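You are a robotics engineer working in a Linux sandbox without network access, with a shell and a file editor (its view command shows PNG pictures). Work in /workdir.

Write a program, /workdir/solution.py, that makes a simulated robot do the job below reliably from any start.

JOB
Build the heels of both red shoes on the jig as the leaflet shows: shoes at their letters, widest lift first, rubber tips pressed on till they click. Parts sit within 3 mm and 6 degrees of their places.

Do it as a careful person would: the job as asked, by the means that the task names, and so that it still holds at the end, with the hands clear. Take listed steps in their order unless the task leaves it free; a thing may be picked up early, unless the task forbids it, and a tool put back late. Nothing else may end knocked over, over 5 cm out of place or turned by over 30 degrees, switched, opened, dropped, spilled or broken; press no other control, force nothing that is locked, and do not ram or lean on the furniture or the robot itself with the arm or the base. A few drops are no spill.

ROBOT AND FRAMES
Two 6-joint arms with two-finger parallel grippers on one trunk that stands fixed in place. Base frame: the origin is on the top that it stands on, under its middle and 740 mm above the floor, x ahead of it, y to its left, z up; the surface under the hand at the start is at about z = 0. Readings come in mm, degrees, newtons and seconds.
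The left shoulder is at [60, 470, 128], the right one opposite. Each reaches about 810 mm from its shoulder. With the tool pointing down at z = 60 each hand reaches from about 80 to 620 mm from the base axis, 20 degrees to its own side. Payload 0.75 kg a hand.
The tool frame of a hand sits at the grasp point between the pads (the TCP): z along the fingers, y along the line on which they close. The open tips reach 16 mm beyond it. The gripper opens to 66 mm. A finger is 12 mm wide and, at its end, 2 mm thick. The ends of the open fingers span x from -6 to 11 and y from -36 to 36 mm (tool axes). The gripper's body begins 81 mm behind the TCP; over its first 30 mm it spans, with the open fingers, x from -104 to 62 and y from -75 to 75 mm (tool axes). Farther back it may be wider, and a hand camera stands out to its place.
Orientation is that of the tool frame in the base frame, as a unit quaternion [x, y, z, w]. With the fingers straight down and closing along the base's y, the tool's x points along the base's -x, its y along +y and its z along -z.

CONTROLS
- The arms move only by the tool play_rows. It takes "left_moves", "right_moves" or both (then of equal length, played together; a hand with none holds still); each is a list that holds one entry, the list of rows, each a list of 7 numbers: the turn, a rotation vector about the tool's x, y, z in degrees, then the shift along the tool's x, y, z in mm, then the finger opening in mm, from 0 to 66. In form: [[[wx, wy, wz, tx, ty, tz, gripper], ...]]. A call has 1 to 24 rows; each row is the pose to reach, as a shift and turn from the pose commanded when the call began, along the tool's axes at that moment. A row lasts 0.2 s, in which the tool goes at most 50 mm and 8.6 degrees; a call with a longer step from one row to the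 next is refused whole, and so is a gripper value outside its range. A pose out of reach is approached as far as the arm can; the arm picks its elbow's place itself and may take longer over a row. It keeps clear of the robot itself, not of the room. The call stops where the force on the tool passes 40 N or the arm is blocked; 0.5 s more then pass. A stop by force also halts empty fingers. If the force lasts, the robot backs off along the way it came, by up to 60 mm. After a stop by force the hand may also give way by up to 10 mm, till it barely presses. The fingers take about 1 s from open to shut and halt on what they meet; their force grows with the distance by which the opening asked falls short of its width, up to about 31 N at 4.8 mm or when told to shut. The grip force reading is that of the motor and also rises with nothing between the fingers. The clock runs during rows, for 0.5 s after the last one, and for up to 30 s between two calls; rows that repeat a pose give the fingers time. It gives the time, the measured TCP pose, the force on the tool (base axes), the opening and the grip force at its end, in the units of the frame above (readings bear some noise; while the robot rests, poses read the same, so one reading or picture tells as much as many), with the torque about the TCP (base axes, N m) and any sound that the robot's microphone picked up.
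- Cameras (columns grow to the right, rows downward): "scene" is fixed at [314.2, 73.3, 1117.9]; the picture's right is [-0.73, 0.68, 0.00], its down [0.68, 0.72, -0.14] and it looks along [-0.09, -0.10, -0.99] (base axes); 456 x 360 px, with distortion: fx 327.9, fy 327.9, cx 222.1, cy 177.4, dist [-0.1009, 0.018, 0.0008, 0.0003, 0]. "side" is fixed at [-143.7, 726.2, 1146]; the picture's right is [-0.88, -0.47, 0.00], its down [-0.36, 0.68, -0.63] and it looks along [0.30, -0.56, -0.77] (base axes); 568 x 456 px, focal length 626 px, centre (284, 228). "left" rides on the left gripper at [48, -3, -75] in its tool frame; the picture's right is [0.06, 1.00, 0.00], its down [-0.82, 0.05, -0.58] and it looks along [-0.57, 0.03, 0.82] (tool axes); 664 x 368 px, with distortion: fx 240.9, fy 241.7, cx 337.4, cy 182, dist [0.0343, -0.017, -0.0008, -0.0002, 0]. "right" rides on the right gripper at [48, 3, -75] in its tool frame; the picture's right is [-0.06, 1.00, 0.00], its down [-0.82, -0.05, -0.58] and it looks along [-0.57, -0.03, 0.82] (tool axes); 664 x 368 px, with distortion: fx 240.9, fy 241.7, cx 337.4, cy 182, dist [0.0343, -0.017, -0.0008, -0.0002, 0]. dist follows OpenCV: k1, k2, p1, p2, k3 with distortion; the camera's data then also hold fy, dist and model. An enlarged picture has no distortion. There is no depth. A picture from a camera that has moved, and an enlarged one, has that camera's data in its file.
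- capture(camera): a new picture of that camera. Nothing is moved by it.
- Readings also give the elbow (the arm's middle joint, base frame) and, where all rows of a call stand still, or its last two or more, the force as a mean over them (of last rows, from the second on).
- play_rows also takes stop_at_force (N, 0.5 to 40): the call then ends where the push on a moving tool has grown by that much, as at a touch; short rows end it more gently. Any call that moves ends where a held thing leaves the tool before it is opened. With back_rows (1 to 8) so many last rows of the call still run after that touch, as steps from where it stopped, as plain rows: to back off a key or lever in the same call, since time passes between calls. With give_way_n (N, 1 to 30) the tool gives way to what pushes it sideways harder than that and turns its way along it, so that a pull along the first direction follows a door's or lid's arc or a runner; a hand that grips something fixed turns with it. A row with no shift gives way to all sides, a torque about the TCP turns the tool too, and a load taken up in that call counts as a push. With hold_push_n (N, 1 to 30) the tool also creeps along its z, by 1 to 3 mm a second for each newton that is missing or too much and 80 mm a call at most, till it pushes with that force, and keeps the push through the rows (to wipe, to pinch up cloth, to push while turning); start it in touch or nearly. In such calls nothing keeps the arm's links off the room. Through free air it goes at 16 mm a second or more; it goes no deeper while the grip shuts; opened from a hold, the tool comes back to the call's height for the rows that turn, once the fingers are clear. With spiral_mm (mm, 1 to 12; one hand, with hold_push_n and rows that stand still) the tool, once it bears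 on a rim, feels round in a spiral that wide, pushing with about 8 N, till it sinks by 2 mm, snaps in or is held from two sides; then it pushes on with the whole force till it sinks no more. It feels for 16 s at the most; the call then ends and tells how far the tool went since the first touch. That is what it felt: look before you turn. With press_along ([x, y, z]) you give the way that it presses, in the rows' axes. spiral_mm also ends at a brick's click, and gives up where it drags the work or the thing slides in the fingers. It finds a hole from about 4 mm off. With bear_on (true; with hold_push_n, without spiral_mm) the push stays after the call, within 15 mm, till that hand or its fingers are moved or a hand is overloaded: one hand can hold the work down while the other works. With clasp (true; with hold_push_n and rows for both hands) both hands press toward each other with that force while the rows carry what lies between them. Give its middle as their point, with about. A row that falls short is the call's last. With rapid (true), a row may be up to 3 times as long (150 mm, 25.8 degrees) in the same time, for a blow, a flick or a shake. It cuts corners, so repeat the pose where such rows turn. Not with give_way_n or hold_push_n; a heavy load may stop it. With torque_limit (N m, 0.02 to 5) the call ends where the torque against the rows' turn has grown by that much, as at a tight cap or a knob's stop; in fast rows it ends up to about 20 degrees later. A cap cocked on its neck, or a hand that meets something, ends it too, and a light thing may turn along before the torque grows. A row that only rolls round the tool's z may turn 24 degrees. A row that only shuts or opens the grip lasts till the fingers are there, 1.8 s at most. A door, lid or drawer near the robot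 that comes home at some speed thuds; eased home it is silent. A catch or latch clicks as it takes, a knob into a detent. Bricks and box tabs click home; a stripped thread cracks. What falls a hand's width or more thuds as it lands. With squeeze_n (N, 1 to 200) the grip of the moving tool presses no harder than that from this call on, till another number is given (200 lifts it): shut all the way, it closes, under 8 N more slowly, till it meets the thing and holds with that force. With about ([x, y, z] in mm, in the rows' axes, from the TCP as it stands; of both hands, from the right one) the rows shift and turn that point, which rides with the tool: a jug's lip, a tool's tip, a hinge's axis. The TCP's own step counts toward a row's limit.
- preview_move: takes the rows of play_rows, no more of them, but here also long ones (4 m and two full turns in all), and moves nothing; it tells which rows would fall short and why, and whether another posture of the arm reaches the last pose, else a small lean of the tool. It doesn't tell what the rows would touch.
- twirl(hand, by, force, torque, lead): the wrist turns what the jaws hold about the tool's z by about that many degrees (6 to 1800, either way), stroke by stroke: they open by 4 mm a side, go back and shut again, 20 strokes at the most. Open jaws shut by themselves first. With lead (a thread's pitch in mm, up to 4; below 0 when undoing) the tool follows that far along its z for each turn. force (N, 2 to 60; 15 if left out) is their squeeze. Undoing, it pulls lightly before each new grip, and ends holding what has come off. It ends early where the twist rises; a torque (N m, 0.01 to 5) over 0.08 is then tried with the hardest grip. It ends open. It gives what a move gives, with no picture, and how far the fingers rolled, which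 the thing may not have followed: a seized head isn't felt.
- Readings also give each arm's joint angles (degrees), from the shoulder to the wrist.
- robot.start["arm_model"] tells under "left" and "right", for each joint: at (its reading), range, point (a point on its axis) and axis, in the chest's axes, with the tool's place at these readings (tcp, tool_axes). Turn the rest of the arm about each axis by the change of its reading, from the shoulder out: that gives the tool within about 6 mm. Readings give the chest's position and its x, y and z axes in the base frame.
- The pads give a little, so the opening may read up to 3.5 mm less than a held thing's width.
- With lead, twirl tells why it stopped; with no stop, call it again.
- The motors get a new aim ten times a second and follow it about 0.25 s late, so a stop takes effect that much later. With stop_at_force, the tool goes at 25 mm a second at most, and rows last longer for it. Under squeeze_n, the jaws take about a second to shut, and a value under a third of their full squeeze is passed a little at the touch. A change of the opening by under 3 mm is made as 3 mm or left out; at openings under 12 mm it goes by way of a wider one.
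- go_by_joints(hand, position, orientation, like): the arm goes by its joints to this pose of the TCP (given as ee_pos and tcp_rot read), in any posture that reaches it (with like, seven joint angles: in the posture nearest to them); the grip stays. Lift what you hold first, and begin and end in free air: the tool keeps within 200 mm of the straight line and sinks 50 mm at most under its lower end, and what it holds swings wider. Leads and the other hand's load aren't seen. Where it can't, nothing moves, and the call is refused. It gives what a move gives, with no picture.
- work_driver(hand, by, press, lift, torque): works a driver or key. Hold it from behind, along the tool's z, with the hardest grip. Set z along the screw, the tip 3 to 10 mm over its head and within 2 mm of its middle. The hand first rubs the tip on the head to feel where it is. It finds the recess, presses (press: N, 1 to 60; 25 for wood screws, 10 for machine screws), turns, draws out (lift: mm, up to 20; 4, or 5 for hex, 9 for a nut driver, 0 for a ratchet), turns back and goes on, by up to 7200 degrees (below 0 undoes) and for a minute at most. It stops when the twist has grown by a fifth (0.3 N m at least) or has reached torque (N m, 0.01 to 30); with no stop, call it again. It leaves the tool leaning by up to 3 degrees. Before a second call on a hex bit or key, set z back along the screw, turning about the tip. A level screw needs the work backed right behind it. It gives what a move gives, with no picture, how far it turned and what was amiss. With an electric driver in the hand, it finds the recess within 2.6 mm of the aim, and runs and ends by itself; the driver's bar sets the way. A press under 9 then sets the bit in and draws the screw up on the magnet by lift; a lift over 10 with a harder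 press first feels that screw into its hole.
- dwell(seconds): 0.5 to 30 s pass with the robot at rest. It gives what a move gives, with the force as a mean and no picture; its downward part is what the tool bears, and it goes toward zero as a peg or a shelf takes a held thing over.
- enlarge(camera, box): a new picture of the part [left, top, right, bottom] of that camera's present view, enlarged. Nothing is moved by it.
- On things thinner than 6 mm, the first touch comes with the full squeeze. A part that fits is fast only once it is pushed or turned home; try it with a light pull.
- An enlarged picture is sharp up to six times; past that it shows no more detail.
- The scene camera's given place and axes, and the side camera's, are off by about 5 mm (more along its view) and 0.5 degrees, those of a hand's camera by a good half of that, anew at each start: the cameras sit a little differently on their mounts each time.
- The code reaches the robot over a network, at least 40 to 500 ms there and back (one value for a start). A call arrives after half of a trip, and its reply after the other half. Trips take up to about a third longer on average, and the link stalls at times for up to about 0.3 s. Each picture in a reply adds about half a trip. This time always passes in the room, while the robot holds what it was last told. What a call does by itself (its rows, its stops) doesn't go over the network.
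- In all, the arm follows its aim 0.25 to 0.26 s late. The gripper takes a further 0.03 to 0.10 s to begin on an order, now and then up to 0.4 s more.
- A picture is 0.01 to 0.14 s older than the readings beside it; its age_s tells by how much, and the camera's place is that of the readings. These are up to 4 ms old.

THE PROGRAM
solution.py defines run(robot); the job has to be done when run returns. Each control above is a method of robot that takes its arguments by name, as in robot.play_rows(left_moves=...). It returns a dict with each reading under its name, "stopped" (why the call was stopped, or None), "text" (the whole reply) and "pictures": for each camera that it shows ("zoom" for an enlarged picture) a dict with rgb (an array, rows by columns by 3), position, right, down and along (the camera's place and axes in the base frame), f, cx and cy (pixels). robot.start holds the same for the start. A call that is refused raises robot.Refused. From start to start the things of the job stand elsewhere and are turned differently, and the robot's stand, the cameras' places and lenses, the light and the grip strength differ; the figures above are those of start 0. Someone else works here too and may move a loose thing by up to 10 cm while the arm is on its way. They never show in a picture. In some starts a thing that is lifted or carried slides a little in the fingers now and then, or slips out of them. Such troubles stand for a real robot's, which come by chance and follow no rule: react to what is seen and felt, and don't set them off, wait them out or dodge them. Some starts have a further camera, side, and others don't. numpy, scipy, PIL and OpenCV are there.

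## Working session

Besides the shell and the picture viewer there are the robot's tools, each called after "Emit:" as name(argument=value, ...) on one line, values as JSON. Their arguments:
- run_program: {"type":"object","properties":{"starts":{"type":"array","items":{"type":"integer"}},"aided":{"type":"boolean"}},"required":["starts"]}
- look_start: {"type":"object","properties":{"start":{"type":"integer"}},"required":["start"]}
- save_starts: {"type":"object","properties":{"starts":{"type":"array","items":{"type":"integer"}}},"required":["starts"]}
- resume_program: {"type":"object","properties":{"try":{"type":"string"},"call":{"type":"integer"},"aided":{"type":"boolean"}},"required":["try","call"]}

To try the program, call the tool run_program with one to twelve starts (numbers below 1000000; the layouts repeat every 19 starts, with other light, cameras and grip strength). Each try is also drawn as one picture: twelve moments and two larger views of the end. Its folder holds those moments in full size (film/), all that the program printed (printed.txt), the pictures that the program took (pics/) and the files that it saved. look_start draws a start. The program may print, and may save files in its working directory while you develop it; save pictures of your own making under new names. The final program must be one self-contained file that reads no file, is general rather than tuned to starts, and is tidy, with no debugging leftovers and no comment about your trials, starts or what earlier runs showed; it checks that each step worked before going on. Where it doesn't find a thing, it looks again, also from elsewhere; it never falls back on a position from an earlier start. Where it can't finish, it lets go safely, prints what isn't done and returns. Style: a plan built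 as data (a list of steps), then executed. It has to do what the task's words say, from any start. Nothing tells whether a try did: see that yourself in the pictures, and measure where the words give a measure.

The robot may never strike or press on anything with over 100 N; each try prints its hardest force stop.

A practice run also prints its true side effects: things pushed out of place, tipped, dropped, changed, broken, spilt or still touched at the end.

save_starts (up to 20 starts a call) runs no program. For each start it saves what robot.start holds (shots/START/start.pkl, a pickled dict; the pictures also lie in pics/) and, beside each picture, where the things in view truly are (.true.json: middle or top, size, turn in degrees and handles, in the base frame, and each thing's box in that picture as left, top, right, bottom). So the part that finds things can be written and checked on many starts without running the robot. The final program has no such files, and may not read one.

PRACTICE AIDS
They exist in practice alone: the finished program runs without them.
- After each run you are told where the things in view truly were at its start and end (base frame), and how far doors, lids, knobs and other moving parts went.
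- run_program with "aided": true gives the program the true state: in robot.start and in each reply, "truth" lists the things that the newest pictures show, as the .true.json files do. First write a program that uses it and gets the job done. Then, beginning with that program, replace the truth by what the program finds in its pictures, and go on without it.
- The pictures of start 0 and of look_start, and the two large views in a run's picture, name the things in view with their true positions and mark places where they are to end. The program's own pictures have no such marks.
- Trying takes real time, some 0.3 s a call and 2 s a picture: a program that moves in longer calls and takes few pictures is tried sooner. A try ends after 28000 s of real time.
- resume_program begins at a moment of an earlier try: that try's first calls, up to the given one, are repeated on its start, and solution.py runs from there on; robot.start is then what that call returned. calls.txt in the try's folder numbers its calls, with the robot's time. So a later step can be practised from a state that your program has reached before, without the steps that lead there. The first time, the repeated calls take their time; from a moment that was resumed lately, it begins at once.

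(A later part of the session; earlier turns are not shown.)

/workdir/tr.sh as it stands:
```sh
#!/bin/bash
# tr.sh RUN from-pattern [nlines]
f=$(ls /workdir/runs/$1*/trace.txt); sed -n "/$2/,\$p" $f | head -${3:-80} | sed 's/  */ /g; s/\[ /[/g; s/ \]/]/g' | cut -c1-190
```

```bash
cd /workdir && grep -n "SETBACK" runs/021_start21/trace.txt; sed 's/  */ /g; s/\[ /[/g; s/ \]/]/g' runs/021_start21/trace.txt | grep -B32 -A22 SETBACK | cut -c1-170
```

```text
193:SETBACK the right shoe does not sit on the jig call 82
 play right 52 t188 [254. -206.6 158.7] ypr[2. -10.7 -12.1] trail [-2.5 1.6 1.6] F [-1. 0.4 -2.] w 54.1 
PIC 19 right call 63 tool [254.3 -206.7 159.1] ypr[2. -10.8 -12.2] cpu 58
 + right shoe n104 sup1.00 sur0 col0.43 in hand [-58.6 -3.9 5.1] ypr[0.3 11.6 11.8] sd [0.1 0.1 0.2 0.5 0.5 0.6]
 + right board n38 sup1.00 sur0 col0.17 in room [376.2 -190.2 0.1] ypr[-0.4 0. 0.] sd [0.1 0.1 0.4 1.8 2.7 0.4]
 play right 10 t191 [350.5 -100.2 150.2] ypr[1.2 -10.7 -13.1] trail [-4.3 0.3 -3.1] F [-4.3 -7.1 -4.8] w 54.1 
 play right 10 t194 [352.7 -97.9 144.2] ypr[1.7 -10.8 -12.8] trail [-3.5 3.5 -0.3] F [-1.5 -3.2 -2.9] w 54.1 
PIC 20 right call 66 tool [352.7 -98.1 144.7] ypr[1.7 -10.8 -12.8] cpu 58
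 + right shoe n105 sup0.99 sur0 col0.42 in hand [-58.5 -3.8 5.2] ypr[0.2 11.7 11.8] sd [0.1 0.1 0.2 0.5 0.5 0.6]
 play right 10 t197 [354.8 -98.7 133.8] ypr[1.8 -11.9 -11.5] trail [-2.3 3.6 0.3] F [-0.9 -0.2 -0.9] w 54.1 
PIC 21 right call 68 tool [355.1 -98.6 134.5] ypr[1.7 -11.9 -11.5] cpu 58
 + right shoe n105 sup1.00 sur0 col0.42 in hand [-58.5 -3.8 5.2] ypr[0.2 11.8 11.8] sd [0.1 0.1 0.2 0.5 0.5 0.6]
 play right 11 t201 [353.3 -98.8 134.1] ypr[1.8 -11.7 -11.9] trail [-3. 3.6 1.1] F [0.1 1.3 -1.5] w 54.1 
PIC 22 right call 70 tool [353.5 -98.8 134.4] ypr[1.7 -11.7 -11.9] cpu 59
 + right shoe n105 sup0.99 sur0 col0.42 in hand [-58.5 -3.8 5.3] ypr[0.2 11.8 11.8] sd [0.1 0.1 0.2 0.5 0.5 0.6]
 play right 7 t203 [353.6 -99.3 118.3] ypr[1.5 -11.7 -11.8] trail [-2.8 3.1 0.9] F [0.6 1.3 -1.7] w 54.1 
 == advance 0.2 miss [0.1 -0.5 0.2]
PIC 23 right call 72 tool [353.9 -99.4 118.7] ypr[1.5 -11.7 -11.9] cpu 59
 + right shoe n105 sup0.98 sur0 col0.42 in hand [-58.5 -3.8 5.3] ypr[0.2 11.8 11.7] sd [0.1 0.1 0.2 0.5 0.5 0.6]
 play right 7 t206 [353.7 -99.1 106.3] ypr[1.2 -11.9 -11.7] trail [-2.8 3.3 5.9] F [-1.9 0.2 3.5] w 54.1 
 play right 3 t207 [352.5 -97.6 103.7] ypr[1.8 -12. -11.6] trail [-3.9 4.8 8.9] F [-2.2 0.7 10.1] w 54.0 
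 play right 3 t208 [352.5 -97.6 103.7] ypr[1.8 -12. -11.6] trail [-3.9 4.8 9.3] F [-1.9 0.7 9.7] w 54.0 
 == advance 2.7 miss [-1. 1.2 2.7]
PIC 24 right call 76 tool [353.1 -97.8 104.] ypr[1.7 -12.1 -11.8] cpu 59
 + right shoe n105 sup0.98 sur2 col0.42 in hand [-58.4 -3.8 5.6] ypr[0.2 12.1 11.5] sd [0.1 0.1 0.2 0.5 0.5 0.6]
 play right 1 t210 [355.3 -98.4 99.3] ypr[1.7 -12.1 -11.7] trail [-1.2 4. 4.9] F [0.7 0.4 2.6] w 65.9 
 play right 11 t213 [357.2 -100.3 159.9] ypr[1.2 -12.5 -12.1] trail [-1.7 0.5 -10.7] F [-1.2 1. -3.9] w 65.9 
 play right 11 t216 [283.4 -125.7 177.8] ypr[-1.2 -5.2 -0.7] trail [1.7 -0.5 -2.1] F [3.1 5.2 1.5] w 65.9 
PIC 25 right call 80 tool [283.4 -125.7 178.] ypr[-1.2 -5.3 -0.7] cpu 59
 + right shoe n137 sup0.99 sur1 col0.63 in right board [-83.5 88.6 96.3] ypr[-0.4 -0.3 -0.6] sd [0.2 0.2 0.1 0.3 0.4 0.5]
 play right 10 t220 [279.4 -171.4 181.5] ypr[-1.2 -5.5 -0.3] trail [-1.1 2. 1.3] F [1.6 2.5 1.6] w 65.9 
PIC 26 right call 82 tool [279.7 -171.4 182.] ypr[-1.2 -5.5 -0.4] cpu 60
 + right shoe n117 sup0.99 sur1 col0.45 in right board [-83.5 88.6 96.3] ypr[-0.4 -0.3 -0.7] sd [0.2 0.1 0.1 0.2 0.3 0.3]
SETBACK the right shoe does not sit on the jig call 82
 play right 1 t221 [279.9 -171.4 181.6] ypr[-1.2 -5.5 -0.3] trail [-1.1 1.9 1.1] F [1.8 4.2 1.8] w 65.9 
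STEP set the right shoe on the jig call 83
 == grasp [58. 3.6 2.] ypr[0. -12. 0.]
 play right 18 t226 [338.5 -98. 167.6] ypr[-1. -12.5 -0.8] trail [-2.6 2.2 4.5] F [-0.8 1.1 2.2] w 65.9 
PIC 27 right call 85 tool [338.8 -97.9 167.7] ypr[-1. -12.5 -0.8] cpu 61
 + right board n30 sup1.00 sur16 col0.20 in room [376.8 -189.7 -0.] ypr[-0.5 -0. 0.] sd [0.1 0.1 0.2 1.3 1.1 0.4]
 + right shoe n115 sup0.98 sur1 col0.45 in right board [-83.6 87.7 96.3] ypr[-0.2 -0.4 -0.5] sd [0.2 0.1 0.1 0.4 0.3 0.4]
 play right 10 t229 [344.4 -97.4 130.9] ypr[-1. -12.2 -0.5] trail [-3.4 3.2 5.4] F [-0.1 1.1 1.4] w 65.9 
PIC 28 right call 87 tool [344.7 -97.3 130.8] ypr[-1.1 -12.2 -0.5] cpu 61
 + right shoe n118 sup0.95 sur2 col0.46 in right board [-83.6 87.9 96.4] ypr[-0.2 -0.3 -0.4] sd [0.1 0.1 0.1 0.3 0.2 0.3]
 play right 10 t232 [353.9 -98.3 98.5] ypr[-0.6 -12.2 -0.4] trail [-1.7 3.5 5.1] F [-0.8 0.7 2.3] w 65.9 
 == advance -0.6 miss [1.6 -0.1 -0.3]
PIC 29 right call 89 tool [354.1 -98.6 98.7] ypr[-0.7 -12.2 -0.5] cpu 62
 + right shoe n109 sup0.97 sur8 col0.44 in right board [-83.7 88. 96.7] ypr[-0.2 -0.3 -0.3] sd [0.1 0.1 0.1 0.3 0.2 0.3]
 play right 1 t235 [354.3 -97.8 98.] ypr[-0.5 -12.2 -0.4] trail [-1.5 3.6 4.6] F [-1.7 -0.8 0.8] w 50.9 
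 play right 12 t238 [355.1 -97.6 169.3] ypr[-0.4 -11.8 -0.1] trail [-3.2 0.2 -16.3] F [0. 1.3 -6.4] w 50.7 
PIC 30 right call 92 tool [355.3 -97.6 169.8] ypr[-0.5 -11.8 -0.2] cpu 62
 + right shoe n99 sup0.97 sur1 col0.40 in hand [-59.4 -3.6 11.4] ypr[0.1 11.9 0.2] sd [0.1 0.1 0.2 0.5 0.5 0.6]
 play right 22 t243 [218.6 -84.5 170.4] ypr[1.7 -11.6 -0.9] trail [-3. 1.3 1.9] F [-0.4 1.3 -1.4] w 50.9 
PIC 31 right call 94 tool [219. -84.6 170.5] ypr[1.7 -11.7 -0.9] cpu 62
 + right shoe n99 sup0.98 sur0 col0.42 in hand [-59.3 -3.6 11.5] ypr[0.1 12. 0.3] sd [0.1 0.1 0.2 0.5 0.5 0.6]
 + jig n141 sup0.96 sur4 col0.28 in room [332.1 77.1 0.1] ypr[1.4 0. -0.] sd [0.1 0.1 0.2 1.1 1.1 0.3]
```

```bash
cd /workdir && ls runs | tr '\n' ' '; echo; ./tr.sh 021_start24 'STEP put the rubber tip on the right' 82 | cut -c1-170
```

```text
002_start2 003_start0 004_start0 005_start0 006_start0 007_start0 008_start0 009_start0 010_start0 012_start1 013_start17 013_start2 013_start5 014_start0 015_start1 015_start17 016_start3 016_start4 017_start0 017_start1 017_start4 017_start6 017_start7 017_start8 018_start10 018_start11 018_start12 018_start13 018_start14 018_start15 018_start7 018_start9 019_start11 019_start14 019_start17 019_start2 019_start5 019_start6 020_start5 021_start20 021_start21 021_start23 021_start24 021_start27 021_start30 021_start35 021_start37 
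STEP put the rubber tip on the right shoe call 289
 play right 14 t620 [283.1 -292.3 83.1] ypr[2. -19.9 0.6] trail [0.3 3. 3.2] F [0.4 0.7 1.9] w 65.6 
PIC 108 right call 291 tool [283. -292.6 83.2] ypr[2. -19.8 0.5] cpu 101
 + right rubber tip n83 sup0.96 sur0 col0.78 in room [297. -293.2 15.8] ypr[2.8 0. -0.3] sd [0.5 0.3 0.4 1.4 1. 0.6]
 play right 10 t624 [295.5 -293.7 50.2] ypr[2.8 -19.8 -0.3] trail [0.5 2.7 4.4] F [-0.4 0.3 2.] w 65.6 
PIC 109 right call 293 tool [295.6 -293.7 50.6] ypr[2.9 -19.7 -0.4] cpu 101
 + right rubber tip n84 sup0.94 sur1 col0.76 in room [297. -293.2 15.7] ypr[2.8 -0.2 -0.2] sd [0.3 0.2 0.3 1.4 1. 0.5]
 play right 7 t627 [301.8 -292.2 34.] ypr[2.8 -19.6 -0.3] trail [1.2 3.5 5.4] F [0. 1. 2.6] w 65.6 
 == advance 0.7 miss [0.5 0.6 1.]
PIC 110 right call 295 tool [301.9 -292.4 34.1] ypr[2.9 -19.6 -0.4] cpu 102
 + right rubber tip n84 sup0.92 sur2 col0.74 in room [296.9 -293.3 15.5] ypr[2.8 -0.3 0.] sd [0.2 0.2 0.2 1.4 1. 0.5]
 play right 1 t630 [301.7 -293.2 33.1] ypr[2.6 -19.6 -0.5] trail [1.2 2.6 4.5] F [-1.5 0.7 5.9] w 38.1 
 play right 8 t633 [302.4 -292.2 68.] ypr[3. -19.5 -0.5] trail [-4. -1.9 -5.3] F [0.7 -1.2 -4.3] w 38.1 
PIC 111 right call 298 tool [302.6 -292.2 68.2] ypr[3.1 -19.4 -0.6] cpu 103
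 + right rubber tip n66 sup0.91 sur1 col0.62 in hand [-10.5 -0.4 -16.2] ypr[0.2 18.4 0.6] sd [0.5 0.3 0.5 0.6 0.6 0.6]
 play right 27 t641 [253.6 18.2 177.9] ypr[0.5 -18.8 -1.7] trail [-3.9 1.4 3.6] F [0.1 1.5 2.3] w 38.1 
PIC 112 right call 301 tool [253.6 17.7 176.8] ypr[0.5 -18.7 -2.] cpu 103
 + right rubber tip n67 sup0.88 sur2 col0.63 in hand [-10.5 -0.3 -16.3] ypr[0.1 18.3 0.5] sd [0.4 0.3 0.4 0.6 0.6 0.6]
 + right shoe n82 sup0.96 sur1 col0.23 in jig [-83.1 -54.8 110.6] ypr[-0.1 -0.2 -0.7] sd [0.2 0.1 0.1 0.4 0.3 0.6]
 - left shoe n27 sup0.33 sur6 col0.14
 play right 10 t644 [259.3 17.4 167.8] ypr[0.1 -18.2 -1.] trail [-1.5 1.5 3.8] F [-0.2 0.7 1.8] w 39.4 
PIC 113 right call 303 tool [259.3 17.2 167.9] ypr[0.2 -18.2 -1.1] cpu 104
 + right rubber tip n71 sup0.89 sur7 col0.60 in hand [-10.8 -0.2 -15.5] ypr[0.2 18.7 0.5] sd [0.3 0.3 0.3 0.6 0.6 0.5]
 + right shoe n85 sup0.99 sur6 col0.24 in jig [-83.1 -54.7 110.9] ypr[-0.1 -0.2 -0.6] sd [0.2 0.1 0.1 0.4 0.3 0.6]
 play right 10 t648 [255. 17. 167.3] ypr[0.1 -18.9 -1.4] trail [-3.9 1.1 3.9] F [0.3 -1. 1.] w 39.4 
PIC 114 right call 305 tool [255.1 17. 167.6] ypr[0.1 -18.8 -1.5] cpu 104
 + right rubber tip n71 sup0.87 sur2 col0.60 in hand [-11. -0.2 -15.2] ypr[0.3 18.9 0.7] sd [0.3 0.3 0.3 0.6 0.6 0.5]
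 + right shoe n85 sup0.99 sur2 col0.27 in jig [-83.1 -54.7 111.1] ypr[-0.1 -0.2 -0.5] sd [0.2 0.1 0.1 0.4 0.3 0.6]
 + left shoe n25 sup0.84 sur15 col0.06 in jig [-83.4 52.6 110.5] ypr[0.4 -0.3 -0.4] sd [0.1 0.1 0. 0.1 0.1 0.1]
 play right 10 t652 [256.3 16.3 165.] ypr[-0.5 -19.1 -1.3] trail [-3.3 -0.2 1.] F [-1.8 -6.3 -0.5] w 39.4 
PIC 115 right call 307 tool [256.3 16. 165.2] ypr[-0.4 -19. -1.4] cpu 105
 + right rubber tip n71 sup0.90 sur0 col0.63 in hand [-11. -0.2 -15.1] ypr[0.3 19. 0.7] sd [0.3 0.3 0.3 0.6 0.6 0.5]
 + right shoe n83 sup0.98 sur1 col0.27 in jig [-83.8 -54.3 111.8] ypr[0. -0.2 -0.4] sd [0.1 0.1 0.1 0.4 0.3 0.4]
 play right 10 t656 [257.3 18. 168.6] ypr[0.1 -19.2 -1.] trail [-2.5 0.7 3.] F [-0.6 -0.7 1.2] w 39.4 
PIC 116 right call 309 tool [257.4 17.8 168.8] ypr[0.1 -19.2 -1.] cpu 106
 + right rubber tip n71 sup0.90 sur0 col0.62 in hand [-11. -0.2 -15.1] ypr[0.3 19.1 0.7] sd [0.3 0.3 0.3 0.6 0.6 0.5]
 + right shoe n85 sup0.99 sur2 col0.25 in jig [-83.9 -54.2 111.8] ypr[0.1 -0.3 -0.4] sd [0.1 0.1 0.1 0.3 0.3 0.4]
 play right 5 t659 [258.1 19.5 162.7] ypr[-0.4 -19.6 -0.6] trail [-1.3 2.3 5.5] F [0.5 3.8 5.3] w 39.4 
 play right 3 t660 [258.5 20.3 163.1] ypr[-0.4 -19.9 -0.2] trail [-0.9 3.1 7.9] F [0.6 5.2 9.7] w 39.4 
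 == advance 3.2 miss [1.9 2.5 3.2]
PIC 117 right call 312 tool [258.2 20.2 163.] ypr[-0.3 -19.9 -0.3] cpu 106
 + right rubber tip n71 sup0.85 sur0 col0.54 in hand [-11. -0.2 -15.] ypr[0.3 19.2 0.7] sd [0.3 0.3 0.3 0.6 0.6 0.5]
 play right 1 t664 [258.7 19.9 163.3] ypr[-0.2 -20. -0.4] trail [-0.7 2.7 8.1] F [-0.5 -4. -1.6] w 65.6 
 play right 7 t666 [259.4 21. 188.5] ypr[-0.2 -20.4 0.3] trail [-2.8 -1. -0.5] F [-2.3 -9.9 -3.2] w 65.6 
PIC 118 right call 315 tool [259.4 20.8 188.8] ypr[-0.1 -20.3 0.2] cpu 107
 + jig n19 sup0.84 sur16 col0.09 in room [335.3 71.4 0.7] ypr[-0.1 0. 0.1] sd [0.1 0.1 0.1 1. 1. 0.3]
 + right board n46 sup0.78 sur15 col0.34 in room [375.9 -196.5 -0.6] ypr[3. -0.2 0.1] sd [0.1 0.1 0.2 1.3 1.1 0.4]
 + right shoe n90 sup0.97 sur17 col0.24 in jig [-84.2 -54.3 112.] ypr[-0. -0.3 -0.4] sd [0.1 0.1 0.1 0.3 0.2 0.4]
 - left shoe n55 sup0.47 sur22 col0.28
 - right rubber tip n83 sup0.51 sur28 col0.60
 + right rubber tip n84 sup0.93 sur6 col0.60 WIDE5 in right shoe [2.5 0.9 32.5] ypr[0.3 0.1 -12.1] sd [0.4 0.3 0.3 0.3 0.2 0.4]
 play right 7 t670 [255.1 -24.3 186.2] ypr[0.3 -20.1 -1.4] trail [-1.9 3.4 -7.9] F [2.3 8. 1.] w 65.6 
PIC 119 right call 317 tool [255.1 -24.9 187.1] ypr[0.3 -20.1 -1.4] cpu 109
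 + right board n47 sup0.89 sur15 col0.38 in room [375.7 -196.1 -0.6] ypr[3. -0.2 0.1] sd [0.1 0.1 0.2 1.3 1. 0.4]
 + right shoe n76 sup0.96 sur37 col0.22 in jig [-84. -53.8 111.7] ypr[-0. -0.3 -0.5] sd [0.1 0.1 0.1 0.3 0.2 0.3]
 + right rubber tip n81 sup0.67 sur9 col0.50 in right shoe [2.3 1.2 32.7] ypr[0.2 0.2 -12.] sd [0.2 0.2 0.2 0.2 0.2 0.3]
SETBACK the right rubber tip does not sit on the pins call 317
 play right 1 t673 [255. -24. 186.5] ypr[0.4 -20.3 -1.3] trail [-1.8 2.7 -7.1] F [2.4 7.7 1.7] w 65.6 
STEP put the rubber tip on the right shoe call 318
 play right 14 t677 [240.9 33.3 204.1] ypr[6. -21.8 -9.3] trail [-2.5 2.2 -2.7] F [0.7 6.3 2.2] w 65.6 
PIC 120 right call 320 tool [241.1 33.2 204.5] ypr[6.1 -21.7 -9.4] cpu 110
 + right rubber tip n83 sup0.95 sur0 col0.70 in right shoe [2.7 1.5 32.8] ypr[0.1 0.2 -12.1] sd [0.3 0.2 0.3 0.5 0.2 0.4]
 + left shoe n69 sup0.68 sur18 col0.29 in jig [-83.3 52.5 110.6] ypr[0.3 -0.3 -0.4] sd [0.1 0.1 0. 0.1 0.1 0.1]
 play right 10 t681 [251.8 26.6 183.2] ypr[4.6 -20.2 -12.5] trail [-2.9 1.5 1.3] F [-2.8 -9.3 -2.5] w 65.6 
PIC 121 right call 322 tool [251.7 26.6 183.6] ypr[4.6 -20.1 -12.6] cpu 111
 - jig n16 sup0.56 sur1 col0.09
 + right rubber tip n84 sup0.88 sur1 col0.71 in right shoe [2.5 1.5 32.8] ypr[0.3 0.2 -12.1] sd [0.2 0.2 0.2 0.3 0.2 0.3]
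 play right 10 t686 [253. 27.4 179.] ypr[4.6 -19.9 -12.] trail [-2. 1.7 1.] F [0.6 3.8 2.9] w 65.6 
PIC 122 right call 324 tool [252.9 27.1 179.4] ypr[4.7 -19.8 -12.] cpu 112
 - jig n19 sup0.58 sur1 col0.09
 + right rubber tip n84 sup0.86 sur2 col0.71 in right shoe [2.6 1.5 32.7] ypr[0.3 0.1 -12.1] sd [0.2 0.2 0.2 0.2 0.1 0.3]
 play right 7 t689 [257.2 23.2 160.] ypr[5. -19.1 -14.2] trail [-3.2 0.8 -2.5] F [-1.5 -8.5 -2.7] w 65.6 
 == advance -3.2 miss [-0.9 -1. -3.7]
PIC 123 right call 326 tool [257.2 22.9 160.5] ypr[5. -19.1 -14.2] cpu 113
 - jig n20 sup0.60 sur0 col0.05
 + right rubber tip n84 sup0.90 sur2 col0.66 in right shoe [2.7 1.5 32.6] ypr[0.3 0.1 -12.1] sd [0.2 0.1 0.1 0.2 0.1 0.2]
 + left shoe n52 sup0.69 sur4 col0.17 in jig [-83.3 52.5 110.6] ypr[0.3 -0.3 -0.4] sd [0.1 0.1 0. 0.1 0.1 0.1]
 play right 1 t692 [257.3 23.4 159.9] ypr[5. -19. -14.2] trail [-3.2 1. -2.3] F [-1. -4.6 0.4] w 39.4 
 play right 8 t695 [258.6 23.6 193.4] ypr[5.1 -20.1 -11.8] trail [-1.2 2. -2.4] F [0.8 6.1 1.1] w 39.4 
PIC 124 right call 329 tool [258.9 23.8 191.7] ypr[5.4 -19.9 -12.] cpu 114
 + right rubber tip n69 sup0.84 sur1 col0.55 in hand [-8.7 -0.1 -14.6] ypr[-0.1 19.3 1.9] sd [0.4 0.3 0.4 0.6 0.6 0.5]
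 play right 11 t699 [254.8 18.2 185.6] ypr[0.2 -19.5 -1.5] trail [-2.5 1.5 5.8] F [-0.3 0.9 2.2] w 39.4 
```

Emit:
run_program(starts=[57,60,63,64,66,67,69,70,71,72], aided=false)

```text
start 57: the program ran to its end; ended at 761 s after 354 calls; force stops 0; side effects: none; picture: runs/022_start57/film.png
truly, at the start (base frame, mm): heeling jig middle [330.0, -25.0, 59.0], turned -90.0 degrees; left red shoe middle [342.0, 175.0, 73.0], turned 0.0 degrees; brown heel lift middle [339.0, 275.0, 20.0], turned 1.0 degrees; cream heel lift middle [254.0, 274.0, 20.0], turned 1.0 degrees; orange heel lift middle [424.0, 275.0, 20.0], turned 1.0 degrees; grey heel lift middle [339.0, 357.0, 20.0], turned 1.0 degrees; right red shoe middle [346.0, -217.0, 73.0], turned 1.0 degrees; brown heel lift middle [432.0, -397.0, 20.0], turned 1.0 degrees; cream heel lift middle [347.0, -398.0, 20.0], turned 1.0 degrees; orange heel lift middle [261.0, -317.0, 20.0], turned 1.0 degrees; grey heel lift middle [346.0, -316.0, 20.0], turned 1.0 degrees; rubber heel tip middle [424.0, 357.0, 20.0], turned 1.0 degrees; rubber heel tip middle [262.0, -399.0, 20.0], turned 1.0 degrees; right heel parts board middle [347.0, -304.0, 51.0], turned -89.0 degrees; duster middle [264.0, 505.0, 19.0], its own corners [[333.0, 550.0, 1.0], [312.0, 476.0, 18.0], [174.0, 454.0, 1.0], [177.0, 536.0, 11.0]], 24% lying open; lasting pin middle [492.0, 670.0, 26.0], turned -90.0 degrees
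truly, at the end (base frame, mm): heeling jig middle [330.0, -25.0, 59.0], turned -90.0 degrees; left red shoe middle [330.0, 28.0, 89.0], turned 0.0 degrees; brown heel lift middle [245.0, 26.0, 115.0], turned 0.0 degrees; cream heel lift middle [245.0, 27.0, 122.0], turned 0.0 degrees; orange heel lift middle [245.0, 27.0, 129.0], turned 0.0 degrees; grey heel lift middle [245.0, 27.0, 136.0], turned 0.0 degrees; right red shoe middle [330.0, -78.0, 89.0], turned 0.0 degrees; brown heel lift middle [245.0, -77.0, 115.0], turned 0.0 degrees; cream heel lift middle [245.0, -77.0, 122.0], turned 0.0 degrees; orange heel lift middle [245.0, -77.0, 129.0], turned 0.0 degrees; grey heel lift middle [245.0, -77.0, 136.0], turned 0.0 degrees; rubber heel tip middle [245.0, 26.0, 144.0], turned 0.0 degrees; rubber heel tip middle [245.0, -77.0, 144.0], turned 0.0 degrees; right heel parts board middle [347.0, -305.0, 51.0], turned -89.0 degrees; left heel parts board middle [341.0, 263.0, 51.0], turned -89.0 degrees; duster middle [264.0, 505.0, 19.0], its own corners [[333.0, 550.0, 1.0], [312.0, 476.0, 18.0], [174.0, 454.0, 1.0], [177.0, 536.0, 11.0]], 24% lying open
Both heels are built.

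start 60: the program ran to its end; ended at 776 s after 353 calls; force stops 0; side effects: none; picture: runs/022_start60/film.png
truly, at the start (base frame, mm): heeling jig middle [330.0, 25.0, 59.0], turned -90.0 degrees; left red shoe middle [339.0, 207.0, 73.0], turned 1.0 degrees; brown heel lift middle [336.0, 307.0, 20.0], turned 1.0 degrees; cream heel lift middle [251.0, 306.0, 20.0], turned 1.0 degrees; orange heel lift middle [421.0, 307.0, 20.0], turned 1.0 degrees; grey heel lift middle [335.0, 389.0, 20.0], turned 1.0 degrees; right red shoe middle [340.0, -158.0, 73.0], turned 0.0 degrees; brown heel lift middle [423.0, -339.0, 20.0], turned 0.0 degrees; cream heel lift middle [338.0, -339.0, 20.0], turned 0.0 degrees; orange heel lift middle [253.0, -257.0, 20.0], turned 0.0 degrees; grey heel lift middle [339.0, -257.0, 20.0], turned 0.0 degrees; rubber heel tip middle [421.0, 389.0, 20.0], turned 1.0 degrees; rubber heel tip middle [254.0, -339.0, 20.0], turned 0.0 degrees; right heel parts board middle [340.0, -245.0, 51.0], turned -90.0 degrees; left heel parts board middle [338.0, 295.0, 51.0], turned -89.0 degrees; leaflet middle [632.0, -7.0, 133.0], turned -90.0 degrees
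truly, at the end (base frame, mm): heeling jig middle [330.0, 25.0, 59.0], turned -90.0 degrees; left red shoe middle [330.0, 78.0, 89.0], turned 0.0 degrees; brown heel lift middle [245.0, 77.0, 115.0], turned 0.0 degrees; cream heel lift middle [245.0, 76.0, 122.0], turned 0.0 degrees; orange heel lift middle [245.0, 76.0, 129.0], turned 0.0 degrees; grey heel lift middle [245.0, 77.0, 136.0], turned 0.0 degrees; right red shoe middle [330.0, -28.0, 89.0], turned 0.0 degrees; brown heel lift middle [245.0, -27.0, 115.0], turned -1.0 degrees; cream heel lift middle [245.0, -27.0, 122.0], turned 0.0 degrees; orange heel lift middle [245.0, -28.0, 129.0], turned 0.0 degrees; grey heel lift middle [245.0, -28.0, 136.0], turned 0.0 degrees; rubber heel tip middle [245.0, 77.0, 144.0], turned 2.0 degrees; rubber heel tip middle [245.0, -27.0, 144.0], turned 0.0 degrees; left heel parts board middle [338.0, 295.0, 51.0], turned -89.0 degrees; right heel parts board middle [340.0, -245.0, 51.0], turned -90.0 degrees; duster middle [264.0, 555.0, 19.0], its own corners [[333.0, 600.0, 1.0], [312.0, 526.0, 18.0], [174.0, 504.0, 1.0], [177.0, 586.0, 11.0]], 24% lying open
Both heels are built.

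start 63: the program ran to its end; ended at 687 s after 363 calls; force stops 0; side effects: none; picture: runs/022_start63/film.png
truly, at the start (base frame, mm): heeling jig middle [330.0, 75.0, 59.0], turned -90.0 degrees; left red shoe middle [346.0, 249.0, 73.0], turned -1.0 degrees; brown heel lift middle [346.0, 349.0, 20.0], turned -1.0 degrees; cream heel lift middle [261.0, 350.0, 20.0], turned -1.0 degrees; orange heel lift middle [431.0, 347.0, 20.0], turned -1.0 degrees; grey heel lift middle [347.0, 431.0, 20.0], turned -1.0 degrees; right red shoe middle [336.0, -117.0, 73.0], turned 3.0 degrees; brown heel lift middle [429.0, -294.0, 20.0], turned 3.0 degrees; cream heel lift middle [344.0, -298.0, 20.0], turned 3.0 degrees; orange heel lift middle [255.0, -221.0, 20.0], turned 3.0 degrees; grey heel lift middle [340.0, -216.0, 20.0], turned 3.0 degrees; rubber heel tip middle [432.0, 429.0, 20.0], turned -1.0 degrees; rubber heel tip middle [260.0, -303.0, 20.0], turned 3.0 degrees; right heel parts board middle [341.0, -204.0, 51.0], turned -87.0 degrees; left heel parts board middle [347.0, 336.0, 51.0], turned -91.0 degrees; leaflet middle [629.0, 25.0, 133.0], turned -93.0 degrees
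truly, at the end (base frame, mm): heeling jig middle [330.0, 75.0, 59.0], turned -90.0 degrees; left red shoe middle [330.0, 128.0, 89.0], turned 0.0 degrees; brown heel lift middle [244.0, 127.0, 115.0], turned 0.0 degrees; cream heel lift middle [245.0, 127.0, 122.0], turned 0.0 degrees; orange heel lift middle [245.0, 128.0, 129.0], turned 0.0 degrees; grey heel lift middle [245.0, 127.0, 136.0], turned 0.0 degrees; right red shoe middle [330.0, 22.0, 89.0], turned 0.0 degrees; brown heel lift middle [245.0, 22.0, 115.0], turned 0.0 degrees; cream heel lift middle [245.0, 22.0, 122.0], turned 0.0 degrees; orange heel lift middle [245.0, 22.0, 129.0], turned 0.0 degrees; grey heel lift middle [245.0, 22.0, 136.0], turned 0.0 degrees; rubber heel tip middle [245.0, 127.0, 144.0], turned 0.0 degrees; rubber heel tip middle [245.0, 23.0, 144.0], turned 0.0 degrees; left heel parts board middle [347.0, 336.0, 51.0], turned -91.0 degrees; right heel parts board middle [341.0, -203.0, 51.0], turned -87.0 degrees; duster middle [264.0, 605.0, 19.0], its own corners [[333.0, 650.0, 1.0], [312.0, 576.0, 18.0], [174.0, 554.0, 1.0], [177.0, 636.0, 11.0]], 24% lying open
Both heels are built.

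start 64: the program ran to its end; ended at 658 s after 358 calls; force stops 0; side effects: none; picture: runs/022_start64/film.png
truly, at the start (base frame, mm): heeling jig middle [330.0, 75.0, 59.0], turned -90.0 degrees; left red shoe middle [347.0, 247.0, 73.0], turned 1.0 degrees; brown heel lift middle [344.0, 347.0, 20.0], turned 1.0 degrees; cream heel lift middle [259.0, 346.0, 20.0], turned 1.0 degrees; orange heel lift middle [429.0, 348.0, 20.0], turned 1.0 degrees; grey heel lift middle [344.0, 429.0, 20.0], turned 1.0 degrees; right red shoe middle [340.0, -109.0, 73.0], turned 1.0 degrees; brown heel lift middle [425.0, -290.0, 20.0], turned 1.0 degrees; cream heel lift middle [340.0, -291.0, 20.0], turned 1.0 degrees; orange heel lift middle [255.0, -210.0, 20.0], turned 1.0 degrees; grey heel lift middle [340.0, -209.0, 20.0], turned 1.0 degrees; rubber heel tip middle [429.0, 430.0, 20.0], turned 1.0 degrees; rubber heel tip middle [256.0, -292.0, 20.0], turned 1.0 degrees; right heel parts board middle [341.0, -197.0, 51.0], turned -89.0 degrees; leaflet middle [594.0, 86.0, 133.0], turned -90.0 degrees; left heel parts board middle [346.0, 335.0, 51.0], turned -89.0 degrees
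truly, at the end (base frame, mm): heeling jig middle [330.0, 75.0, 59.0], turned -90.0 degrees; left red shoe middle [330.0, 128.0, 89.0], turned 0.0 degrees; brown heel lift middle [245.0, 127.0, 115.0], turned 0.0 degrees; cream heel lift middle [245.0, 126.0, 122.0], turned 0.0 degrees; orange heel lift middle [245.0, 127.0, 129.0], turned 0.0 degrees; grey heel lift middle [244.0, 127.0, 136.0], turned 0.0 degrees; right red shoe middle [330.0, 22.0, 89.0], turned 0.0 degrees; brown heel lift middle [245.0, 23.0, 115.0], turned -1.0 degrees; cream heel lift middle [245.0, 23.0, 122.0], turned 0.0 degrees; orange heel lift middle [245.0, 23.0, 129.0], turned 0.0 degrees; grey heel lift middle [245.0, 23.0, 136.0], turned 0.0 degrees; rubber heel tip middle [245.0, 127.0, 144.0], turned 0.0 degrees; rubber heel tip middle [245.0, 23.0, 144.0], turned 0.0 degrees; left heel parts board middle [346.0, 335.0, 51.0], turned -89.0 degrees; right heel parts board middle [341.0, -197.0, 51.0], turned -89.0 degrees; duster middle [264.0, 605.0, 19.0], its own corners [[333.0, 650.0, 1.0], [312.0, 576.0, 18.0], [174.0, 554.0, 1.0], [177.0, 636.0, 11.0]], 24% lying open
Both heels are built.

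start 66: the program ran to its end; ended at 642 s after 337 calls; force stops 0; side effects: none; picture: runs/022_start66/film.png
truly, at the start (base frame, mm): heeling jig middle [330.0, 25.0, 59.0], turned -90.0 degrees; left red shoe middle [336.0, 227.0, 73.0], turned -4.0 degrees; brown heel lift middle [341.0, 326.0, 20.0], turned -4.0 degrees; cream heel lift middle [256.0, 331.0, 20.0], turned -4.0 degrees; orange heel lift middle [426.0, 320.0, 20.0], turned -4.0 degrees; grey heel lift middle [346.0, 408.0, 20.0], turned -4.0 degrees; right red shoe middle [337.0, -161.0, 73.0], turned 0.0 degrees; brown heel lift middle [421.0, -342.0, 20.0], turned 0.0 degrees; cream heel lift middle [336.0, -343.0, 20.0], turned 0.0 degrees; orange heel lift middle [251.0, -261.0, 20.0], turned 0.0 degrees; grey heel lift middle [336.0, -261.0, 20.0], turned 0.0 degrees; rubber heel tip middle [431.0, 402.0, 20.0], turned -4.0 degrees; rubber heel tip middle [251.0, -343.0, 20.0], turned 0.0 degrees; right heel parts board middle [337.0, -249.0, 51.0], turned -90.0 degrees; leaflet middle [614.0, -23.0, 133.0], turned -89.0 degrees; left heel parts board middle [342.0, 314.0, 51.0], turned -94.0 degrees
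truly, at the end (base frame, mm): heeling jig middle [330.0, 25.0, 59.0], turned -90.0 degrees; left red shoe middle [330.0, 78.0, 89.0], turned 0.0 degrees; brown heel lift middle [245.0, 78.0, 115.0], turned 0.0 degrees; cream heel lift middle [245.0, 78.0, 122.0], turned 0.0 degrees; orange heel lift middle [245.0, 78.0, 129.0], turned 0.0 degrees; grey heel lift middle [245.0, 77.0, 136.0], turned 2.0 degrees; right red shoe middle [330.0, -28.0, 89.0], turned 0.0 degrees; brown heel lift middle [245.0, -27.0, 115.0], turned 0.0 degrees; cream heel lift middle [245.0, -28.0, 122.0], turned 0.0 degrees; orange heel lift middle [245.0, -27.0, 129.0], turned 0.0 degrees; grey heel lift middle [245.0, -27.0, 136.0], turned 0.0 degrees; rubber heel tip middle [245.0, 77.0, 144.0], turned 0.0 degrees; rubber heel tip middle [245.0, -27.0, 144.0], turned 0.0 degrees; left heel parts board middle [342.0, 314.0, 51.0], turned -94.0 degrees; right heel parts board middle [338.0, -249.0, 51.0], turned -90.0 degrees; duster middle [264.0, 555.0, 19.0], its own corners [[333.0, 600.0, 1.0], [312.0, 526.0, 18.0], [174.0, 504.0, 1.0], [177.0, 586.0, 11.0]], 24% lying open
Both heels are built.

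start 67: the program ran to its end; ended at 594 s after 333 calls; force stops 0; side effects: none; picture: runs/022_start67/film.png
truly, at the start (base frame, mm): heeling jig middle [330.0, -25.0, 59.0], turned -90.0 degrees; left red shoe middle [347.0, 159.0, 73.0], turned -1.0 degrees; brown heel lift middle [347.0, 258.0, 20.0], turned -1.0 degrees; cream heel lift middle [262.0, 260.0, 20.0], turned -1.0 degrees; orange heel lift middle [432.0, 256.0, 20.0], turned -1.0 degrees; grey heel lift middle [349.0, 340.0, 20.0], turned -1.0 degrees; right red shoe middle [344.0, -206.0, 73.0], turned 3.0 degrees; brown heel lift middle [437.0, -383.0, 20.0], turned 3.0 degrees; cream heel lift middle [352.0, -387.0, 20.0], turned 3.0 degrees; orange heel lift middle [263.0, -310.0, 20.0], turned 3.0 degrees; grey heel lift middle [348.0, -305.0, 20.0], turned 3.0 degrees; rubber heel tip middle [434.0, 338.0, 20.0], turned -1.0 degrees; rubber heel tip middle [267.0, -392.0, 20.0], turned 3.0 degrees; right heel parts board middle [349.0, -293.0, 51.0], turned -87.0 degrees; left heel parts board middle [349.0, 246.0, 51.0], turned -91.0 degrees; leaflet middle [616.0, 50.0, 133.0], turned -86.0 degrees
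truly, at the end (base frame, mm): heeling jig middle [330.0, -25.0, 59.0], turned -90.0 degrees; left red shoe middle [330.0, 28.0, 89.0], turned 0.0 degrees; brown heel lift middle [245.0, 27.0, 115.0], turned 1.0 degrees; cream heel lift middle [245.0, 26.0, 122.0], turned -1.0 degrees; orange heel lift middle [245.0, 27.0, 129.0], turned -1.0 degrees; grey heel lift middle [245.0, 27.0, 136.0], turned 0.0 degrees; right red shoe middle [330.0, -78.0, 89.0], turned 0.0 degrees; brown heel lift middle [245.0, -77.0, 115.0], turned 0.0 degrees; cream heel lift middle [245.0, -77.0, 122.0], turned 0.0 degrees; orange heel lift middle [245.0, -77.0, 129.0], turned 0.0 degrees; grey heel lift middle [245.0, -77.0, 136.0], turned 1.0 degrees; rubber heel tip middle [245.0, 27.0, 144.0], turned 1.0 degrees; rubber heel tip middle [245.0, -77.0, 144.0], turned -2.0 degrees; right heel parts board middle [349.0, -293.0, 51.0], turned -87.0 degrees; left heel parts board middle [349.0, 246.0, 51.0], turned -91.0 degrees; duster middle [264.0, 505.0, 19.0], its own corners [[333.0, 550.0, 1.0], [312.0, 476.0, 18.0], [174.0, 454.0, 1.0], [177.0, 536.0, 11.0]], 24% lying open
Both heels are built.

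start 69: the program ran to its end; ended at 778 s after 349 calls; force stops 0; side effects: none; picture: runs/022_start69/film.png
truly, at the start (base frame, mm): heeling jig middle [330.0, 75.0, 59.0], turned -90.0 degrees; left red shoe middle [338.0, 262.0, 73.0], turned 2.0 degrees; brown heel lift middle [334.0, 361.0, 20.0], turned 2.0 degrees; cream heel lift middle [249.0, 359.0, 20.0], turned 2.0 degrees; orange heel lift middle [419.0, 363.0, 20.0], turned 2.0 degrees; grey heel lift middle [332.0, 443.0, 20.0], turned 2.0 degrees; right red shoe middle [336.0, -97.0, 73.0], turned 0.0 degrees; brown heel lift middle [419.0, -278.0, 20.0], turned 0.0 degrees; cream heel lift middle [334.0, -278.0, 20.0], turned 0.0 degrees; orange heel lift middle [249.0, -196.0, 20.0], turned 0.0 degrees; grey heel lift middle [334.0, -196.0, 20.0], turned 0.0 degrees; rubber heel tip middle [417.0, 445.0, 20.0], turned 2.0 degrees; rubber heel tip middle [249.0, -278.0, 20.0], turned 0.0 degrees; right heel parts board middle [336.0, -184.0, 51.0], turned -90.0 degrees; left heel parts board middle [336.0, 349.0, 51.0], turned -88.0 degrees; leaflet middle [632.0, 37.0, 133.0], turned -92.0 degrees
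truly, at the end (base frame, mm): heeling jig middle [330.0, 75.0, 59.0], turned -90.0 degrees; left red shoe middle [330.0, 128.0, 89.0], turned 0.0 degrees; brown heel lift middle [245.0, 127.0, 115.0], turned 0.0 degrees; cream heel lift middle [245.0, 127.0, 122.0], turned 0.0 degrees; orange heel lift middle [245.0, 128.0, 129.0], turned 0.0 degrees; grey heel lift middle [245.0, 128.0, 136.0], turned 0.0 degrees; right red shoe middle [330.0, 22.0, 89.0], turned 0.0 degrees; brown heel lift middle [245.0, 23.0, 115.0], turned 0.0 degrees; cream heel lift middle [245.0, 23.0, 122.0], turned 0.0 degrees; orange heel lift middle [245.0, 22.0, 129.0], turned 0.0 degrees; grey heel lift middle [245.0, 22.0, 136.0], turned 0.0 degrees; rubber heel tip middle [245.0, 127.0, 144.0], turned 0.0 degrees; rubber heel tip middle [245.0, 23.0, 144.0], turned 0.0 degrees; left heel parts board middle [336.0, 349.0, 51.0], turned -88.0 degrees; right heel parts board middle [336.0, -184.0, 51.0], turned -90.0 degrees; duster middle [264.0, 605.0, 19.0], its own corners [[333.0, 650.0, 1.0], [312.0, 576.0, 18.0], [174.0, 554.0, 1.0], [177.0, 636.0, 11.0]], 24% lying open
Both heels are built.

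start 70: the program ran to its end; ended at 712 s after 367 calls; force stops 0; side effects: none; picture: runs/022_start70/film.png
truly, at the start (base frame, mm): heeling jig middle [330.0, 25.0, 59.0], turned -90.0 degrees; left red shoe middle [345.0, 231.0, 73.0], turned -6.0 degrees; brown heel lift middle [353.0, 330.0, 20.0], turned -6.0 degrees; cream heel lift middle [268.0, 339.0, 20.0], turned -6.0 degrees; orange heel lift middle [438.0, 322.0, 20.0], turned -6.0 degrees; grey heel lift middle [361.0, 412.0, 20.0], turned -6.0 degrees; right red shoe middle [339.0, -160.0, 73.0], turned 1.0 degrees; brown heel lift middle [424.0, -340.0, 20.0], turned 1.0 degrees; cream heel lift middle [340.0, -341.0, 20.0], turned 1.0 degrees; orange heel lift middle [254.0, -260.0, 20.0], turned 1.0 degrees; grey heel lift middle [339.0, -259.0, 20.0], turned 1.0 degrees; rubber heel tip middle [446.0, 404.0, 20.0], turned -6.0 degrees; rubber heel tip middle [255.0, -342.0, 20.0], turned 1.0 degrees; right heel parts board middle [340.0, -247.0, 51.0], turned -89.0 degrees; leaflet middle [618.0, 93.0, 133.0], turned -90.0 degrees; left heel parts board middle [353.0, 318.0, 51.0], turned -96.0 degrees
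truly, at the end (base frame, mm): heeling jig middle [330.0, 25.0, 59.0], turned -90.0 degrees; left red shoe middle [330.0, 78.0, 89.0], turned 0.0 degrees; brown heel lift middle [245.0, 77.0, 115.0], turned 1.0 degrees; cream heel lift middle [245.0, 77.0, 122.0], turned 1.0 degrees; orange heel lift middle [245.0, 77.0, 129.0], turned 0.0 degrees; grey heel lift middle [245.0, 77.0, 136.0], turned 0.0 degrees; right red shoe middle [330.0, -28.0, 89.0], turned 0.0 degrees; brown heel lift middle [244.0, -27.0, 115.0], turned 0.0 degrees; cream heel lift middle [244.0, -26.0, 122.0], turned 0.0 degrees; orange heel lift middle [245.0, -27.0, 129.0], turned 0.0 degrees; grey heel lift middle [245.0, -27.0, 136.0], turned 0.0 degrees; rubber heel tip middle [245.0, 77.0, 144.0], turned 0.0 degrees; rubber heel tip middle [245.0, -27.0, 144.0], turned 1.0 degrees; left heel parts board middle [353.0, 318.0, 51.0], turned -96.0 degrees; right heel parts board middle [340.0, -247.0, 51.0], turned -89.0 degrees; duster middle [264.0, 555.0, 19.0], its own corners [[333.0, 600.0, 1.0], [312.0, 526.0, 18.0], [174.0, 504.0, 1.0], [177.0, 586.0, 11.0]], 24% lying open
Both heels are built.

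start 71: the program ran to its end; ended at 666 s after 347 calls; force stops 0; side effects: none; picture: runs/022_start71/film.png
truly, at the start (base frame, mm): heeling jig middle [330.0, 75.0, 59.0], turned -90.0 degrees; left red shoe middle [344.0, 260.0, 73.0], turned 1.0 degrees; brown heel lift middle [340.0, 359.0, 20.0], turned 1.0 degrees; cream heel lift middle [255.0, 357.0, 20.0], turned 1.0 degrees; orange heel lift middle [425.0, 361.0, 20.0], turned 1.0 degrees; grey heel lift middle [339.0, 441.0, 20.0], turned 1.0 degrees; right red shoe middle [343.0, -92.0, 73.0], turned 0.0 degrees; brown heel lift middle [425.0, -274.0, 20.0], turned 0.0 degrees; cream heel lift middle [340.0, -274.0, 20.0], turned 0.0 degrees; orange heel lift middle [256.0, -191.0, 20.0], turned 0.0 degrees; grey heel lift middle [341.0, -192.0, 20.0], turned 0.0 degrees; rubber heel tip middle [424.0, 443.0, 20.0], turned 1.0 degrees; rubber heel tip middle [255.0, -273.0, 20.0], turned 0.0 degrees; right heel parts board middle [342.0, -180.0, 51.0], turned -90.0 degrees; leaflet middle [610.0, 168.0, 133.0], turned -97.0 degrees; left heel parts board middle [342.0, 347.0, 51.0], turned -89.0 degrees
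truly, at the end (base frame, mm): heeling jig middle [330.0, 75.0, 59.0], turned -90.0 degrees; left red shoe middle [330.0, 128.0, 89.0], turned 0.0 degrees; brown heel lift middle [245.0, 127.0, 115.0], turned 0.0 degrees; cream heel lift middle [245.0, 128.0, 122.0], turned -2.0 degrees; orange heel lift middle [245.0, 128.0, 129.0], turned 0.0 degrees; grey heel lift middle [244.0, 128.0, 136.0], turned 0.0 degrees; right red shoe middle [330.0, 22.0, 89.0], turned 0.0 degrees; brown heel lift middle [245.0, 23.0, 115.0], turned 0.0 degrees; cream heel lift middle [245.0, 23.0, 122.0], turned 0.0 degrees; orange heel lift middle [245.0, 22.0, 129.0], turned 0.0 degrees; grey heel lift middle [245.0, 22.0, 136.0], turned 0.0 degrees; rubber heel tip middle [245.0, 127.0, 144.0], turned 0.0 degrees; rubber heel tip middle [245.0, 23.0, 144.0], turned 0.0 degrees; left heel parts board middle [343.0, 347.0, 51.0], turned -89.0 degrees; right heel parts board middle [342.0, -180.0, 51.0], turned -90.0 degrees; duster middle [264.0, 605.0, 19.0], its own corners [[333.0, 650.0, 1.0], [312.0, 576.0, 18.0], [174.0, 554.0, 1.0], [177.0, 636.0, 11.0]], 24% lying open
Both heels are built.

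start 72: the program ran to its end; ended at 743 s after 343 calls; force stops 0; side effects: none; picture: runs/022_start72/film.png
truly, at the start (base frame, mm): heeling jig middle [330.0, 25.0, 59.0], turned -90.0 degrees; left red shoe middle [344.0, 232.0, 73.0], turned -5.0 degrees; brown heel lift middle [350.0, 331.0, 20.0], turned -5.0 degrees; cream heel lift middle [266.0, 338.0, 20.0], turned -5.0 degrees; orange heel lift middle [435.0, 324.0, 20.0], turned -5.0 degrees; grey heel lift middle [358.0, 413.0, 20.0], turned -5.0 degrees; right red shoe middle [339.0, -164.0, 73.0], turned 0.0 degrees; brown heel lift middle [422.0, -346.0, 20.0], turned 0.0 degrees; cream heel lift middle [337.0, -346.0, 20.0], turned 0.0 degrees; orange heel lift middle [252.0, -264.0, 20.0], turned 0.0 degrees; grey heel lift middle [337.0, -264.0, 20.0], turned 0.0 degrees; rubber heel tip middle [442.0, 406.0, 20.0], turned -5.0 degrees; rubber heel tip middle [252.0, -346.0, 20.0], turned 0.0 degrees; right heel parts board middle [339.0, -252.0, 51.0], turned -90.0 degrees; left heel parts board middle [351.0, 319.0, 51.0], turned -95.0 degrees; leaflet middle [625.0, -32.0, 133.0], turned -90.0 degrees
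truly, at the end (base frame, mm): heeling jig middle [330.0, 25.0, 59.0], turned -90.0 degrees; left red shoe middle [330.0, 78.0, 89.0], turned 0.0 degrees; brown heel lift middle [245.0, 77.0, 115.0], turned 0.0 degrees; cream heel lift middle [245.0, 77.0, 122.0], turned 0.0 degrees; orange heel lift middle [245.0, 77.0, 129.0], turned 0.0 degrees; grey heel lift middle [245.0, 77.0, 136.0], turned 0.0 degrees; right red shoe middle [330.0, -27.0, 89.0], turned 0.0 degrees; brown heel lift middle [245.0, -27.0, 115.0], turned -2.0 degrees; cream heel lift middle [245.0, -27.0, 122.0], turned 0.0 degrees; orange heel lift middle [245.0, -27.0, 129.0], turned 0.0 degrees; grey heel lift middle [245.0, -27.0, 136.0], turned 0.0 degrees; rubber heel tip middle [245.0, 77.0, 144.0], turned 0.0 degrees; rubber heel tip middle [245.0, -27.0, 144.0], turned 0.0 degrees; left heel parts board middle [351.0, 319.0, 51.0], turned -95.0 degrees; right heel parts board middle [339.0, -251.0, 51.0], turned -90.0 degrees; duster middle [264.0, 555.0, 19.0], its own corners [[333.0, 600.0, 1.0], [312.0, 526.0, 18.0], [174.0, 504.0, 1.0], [177.0, 586.0, 11.0]], 24% lying open
Both heels are built.
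```

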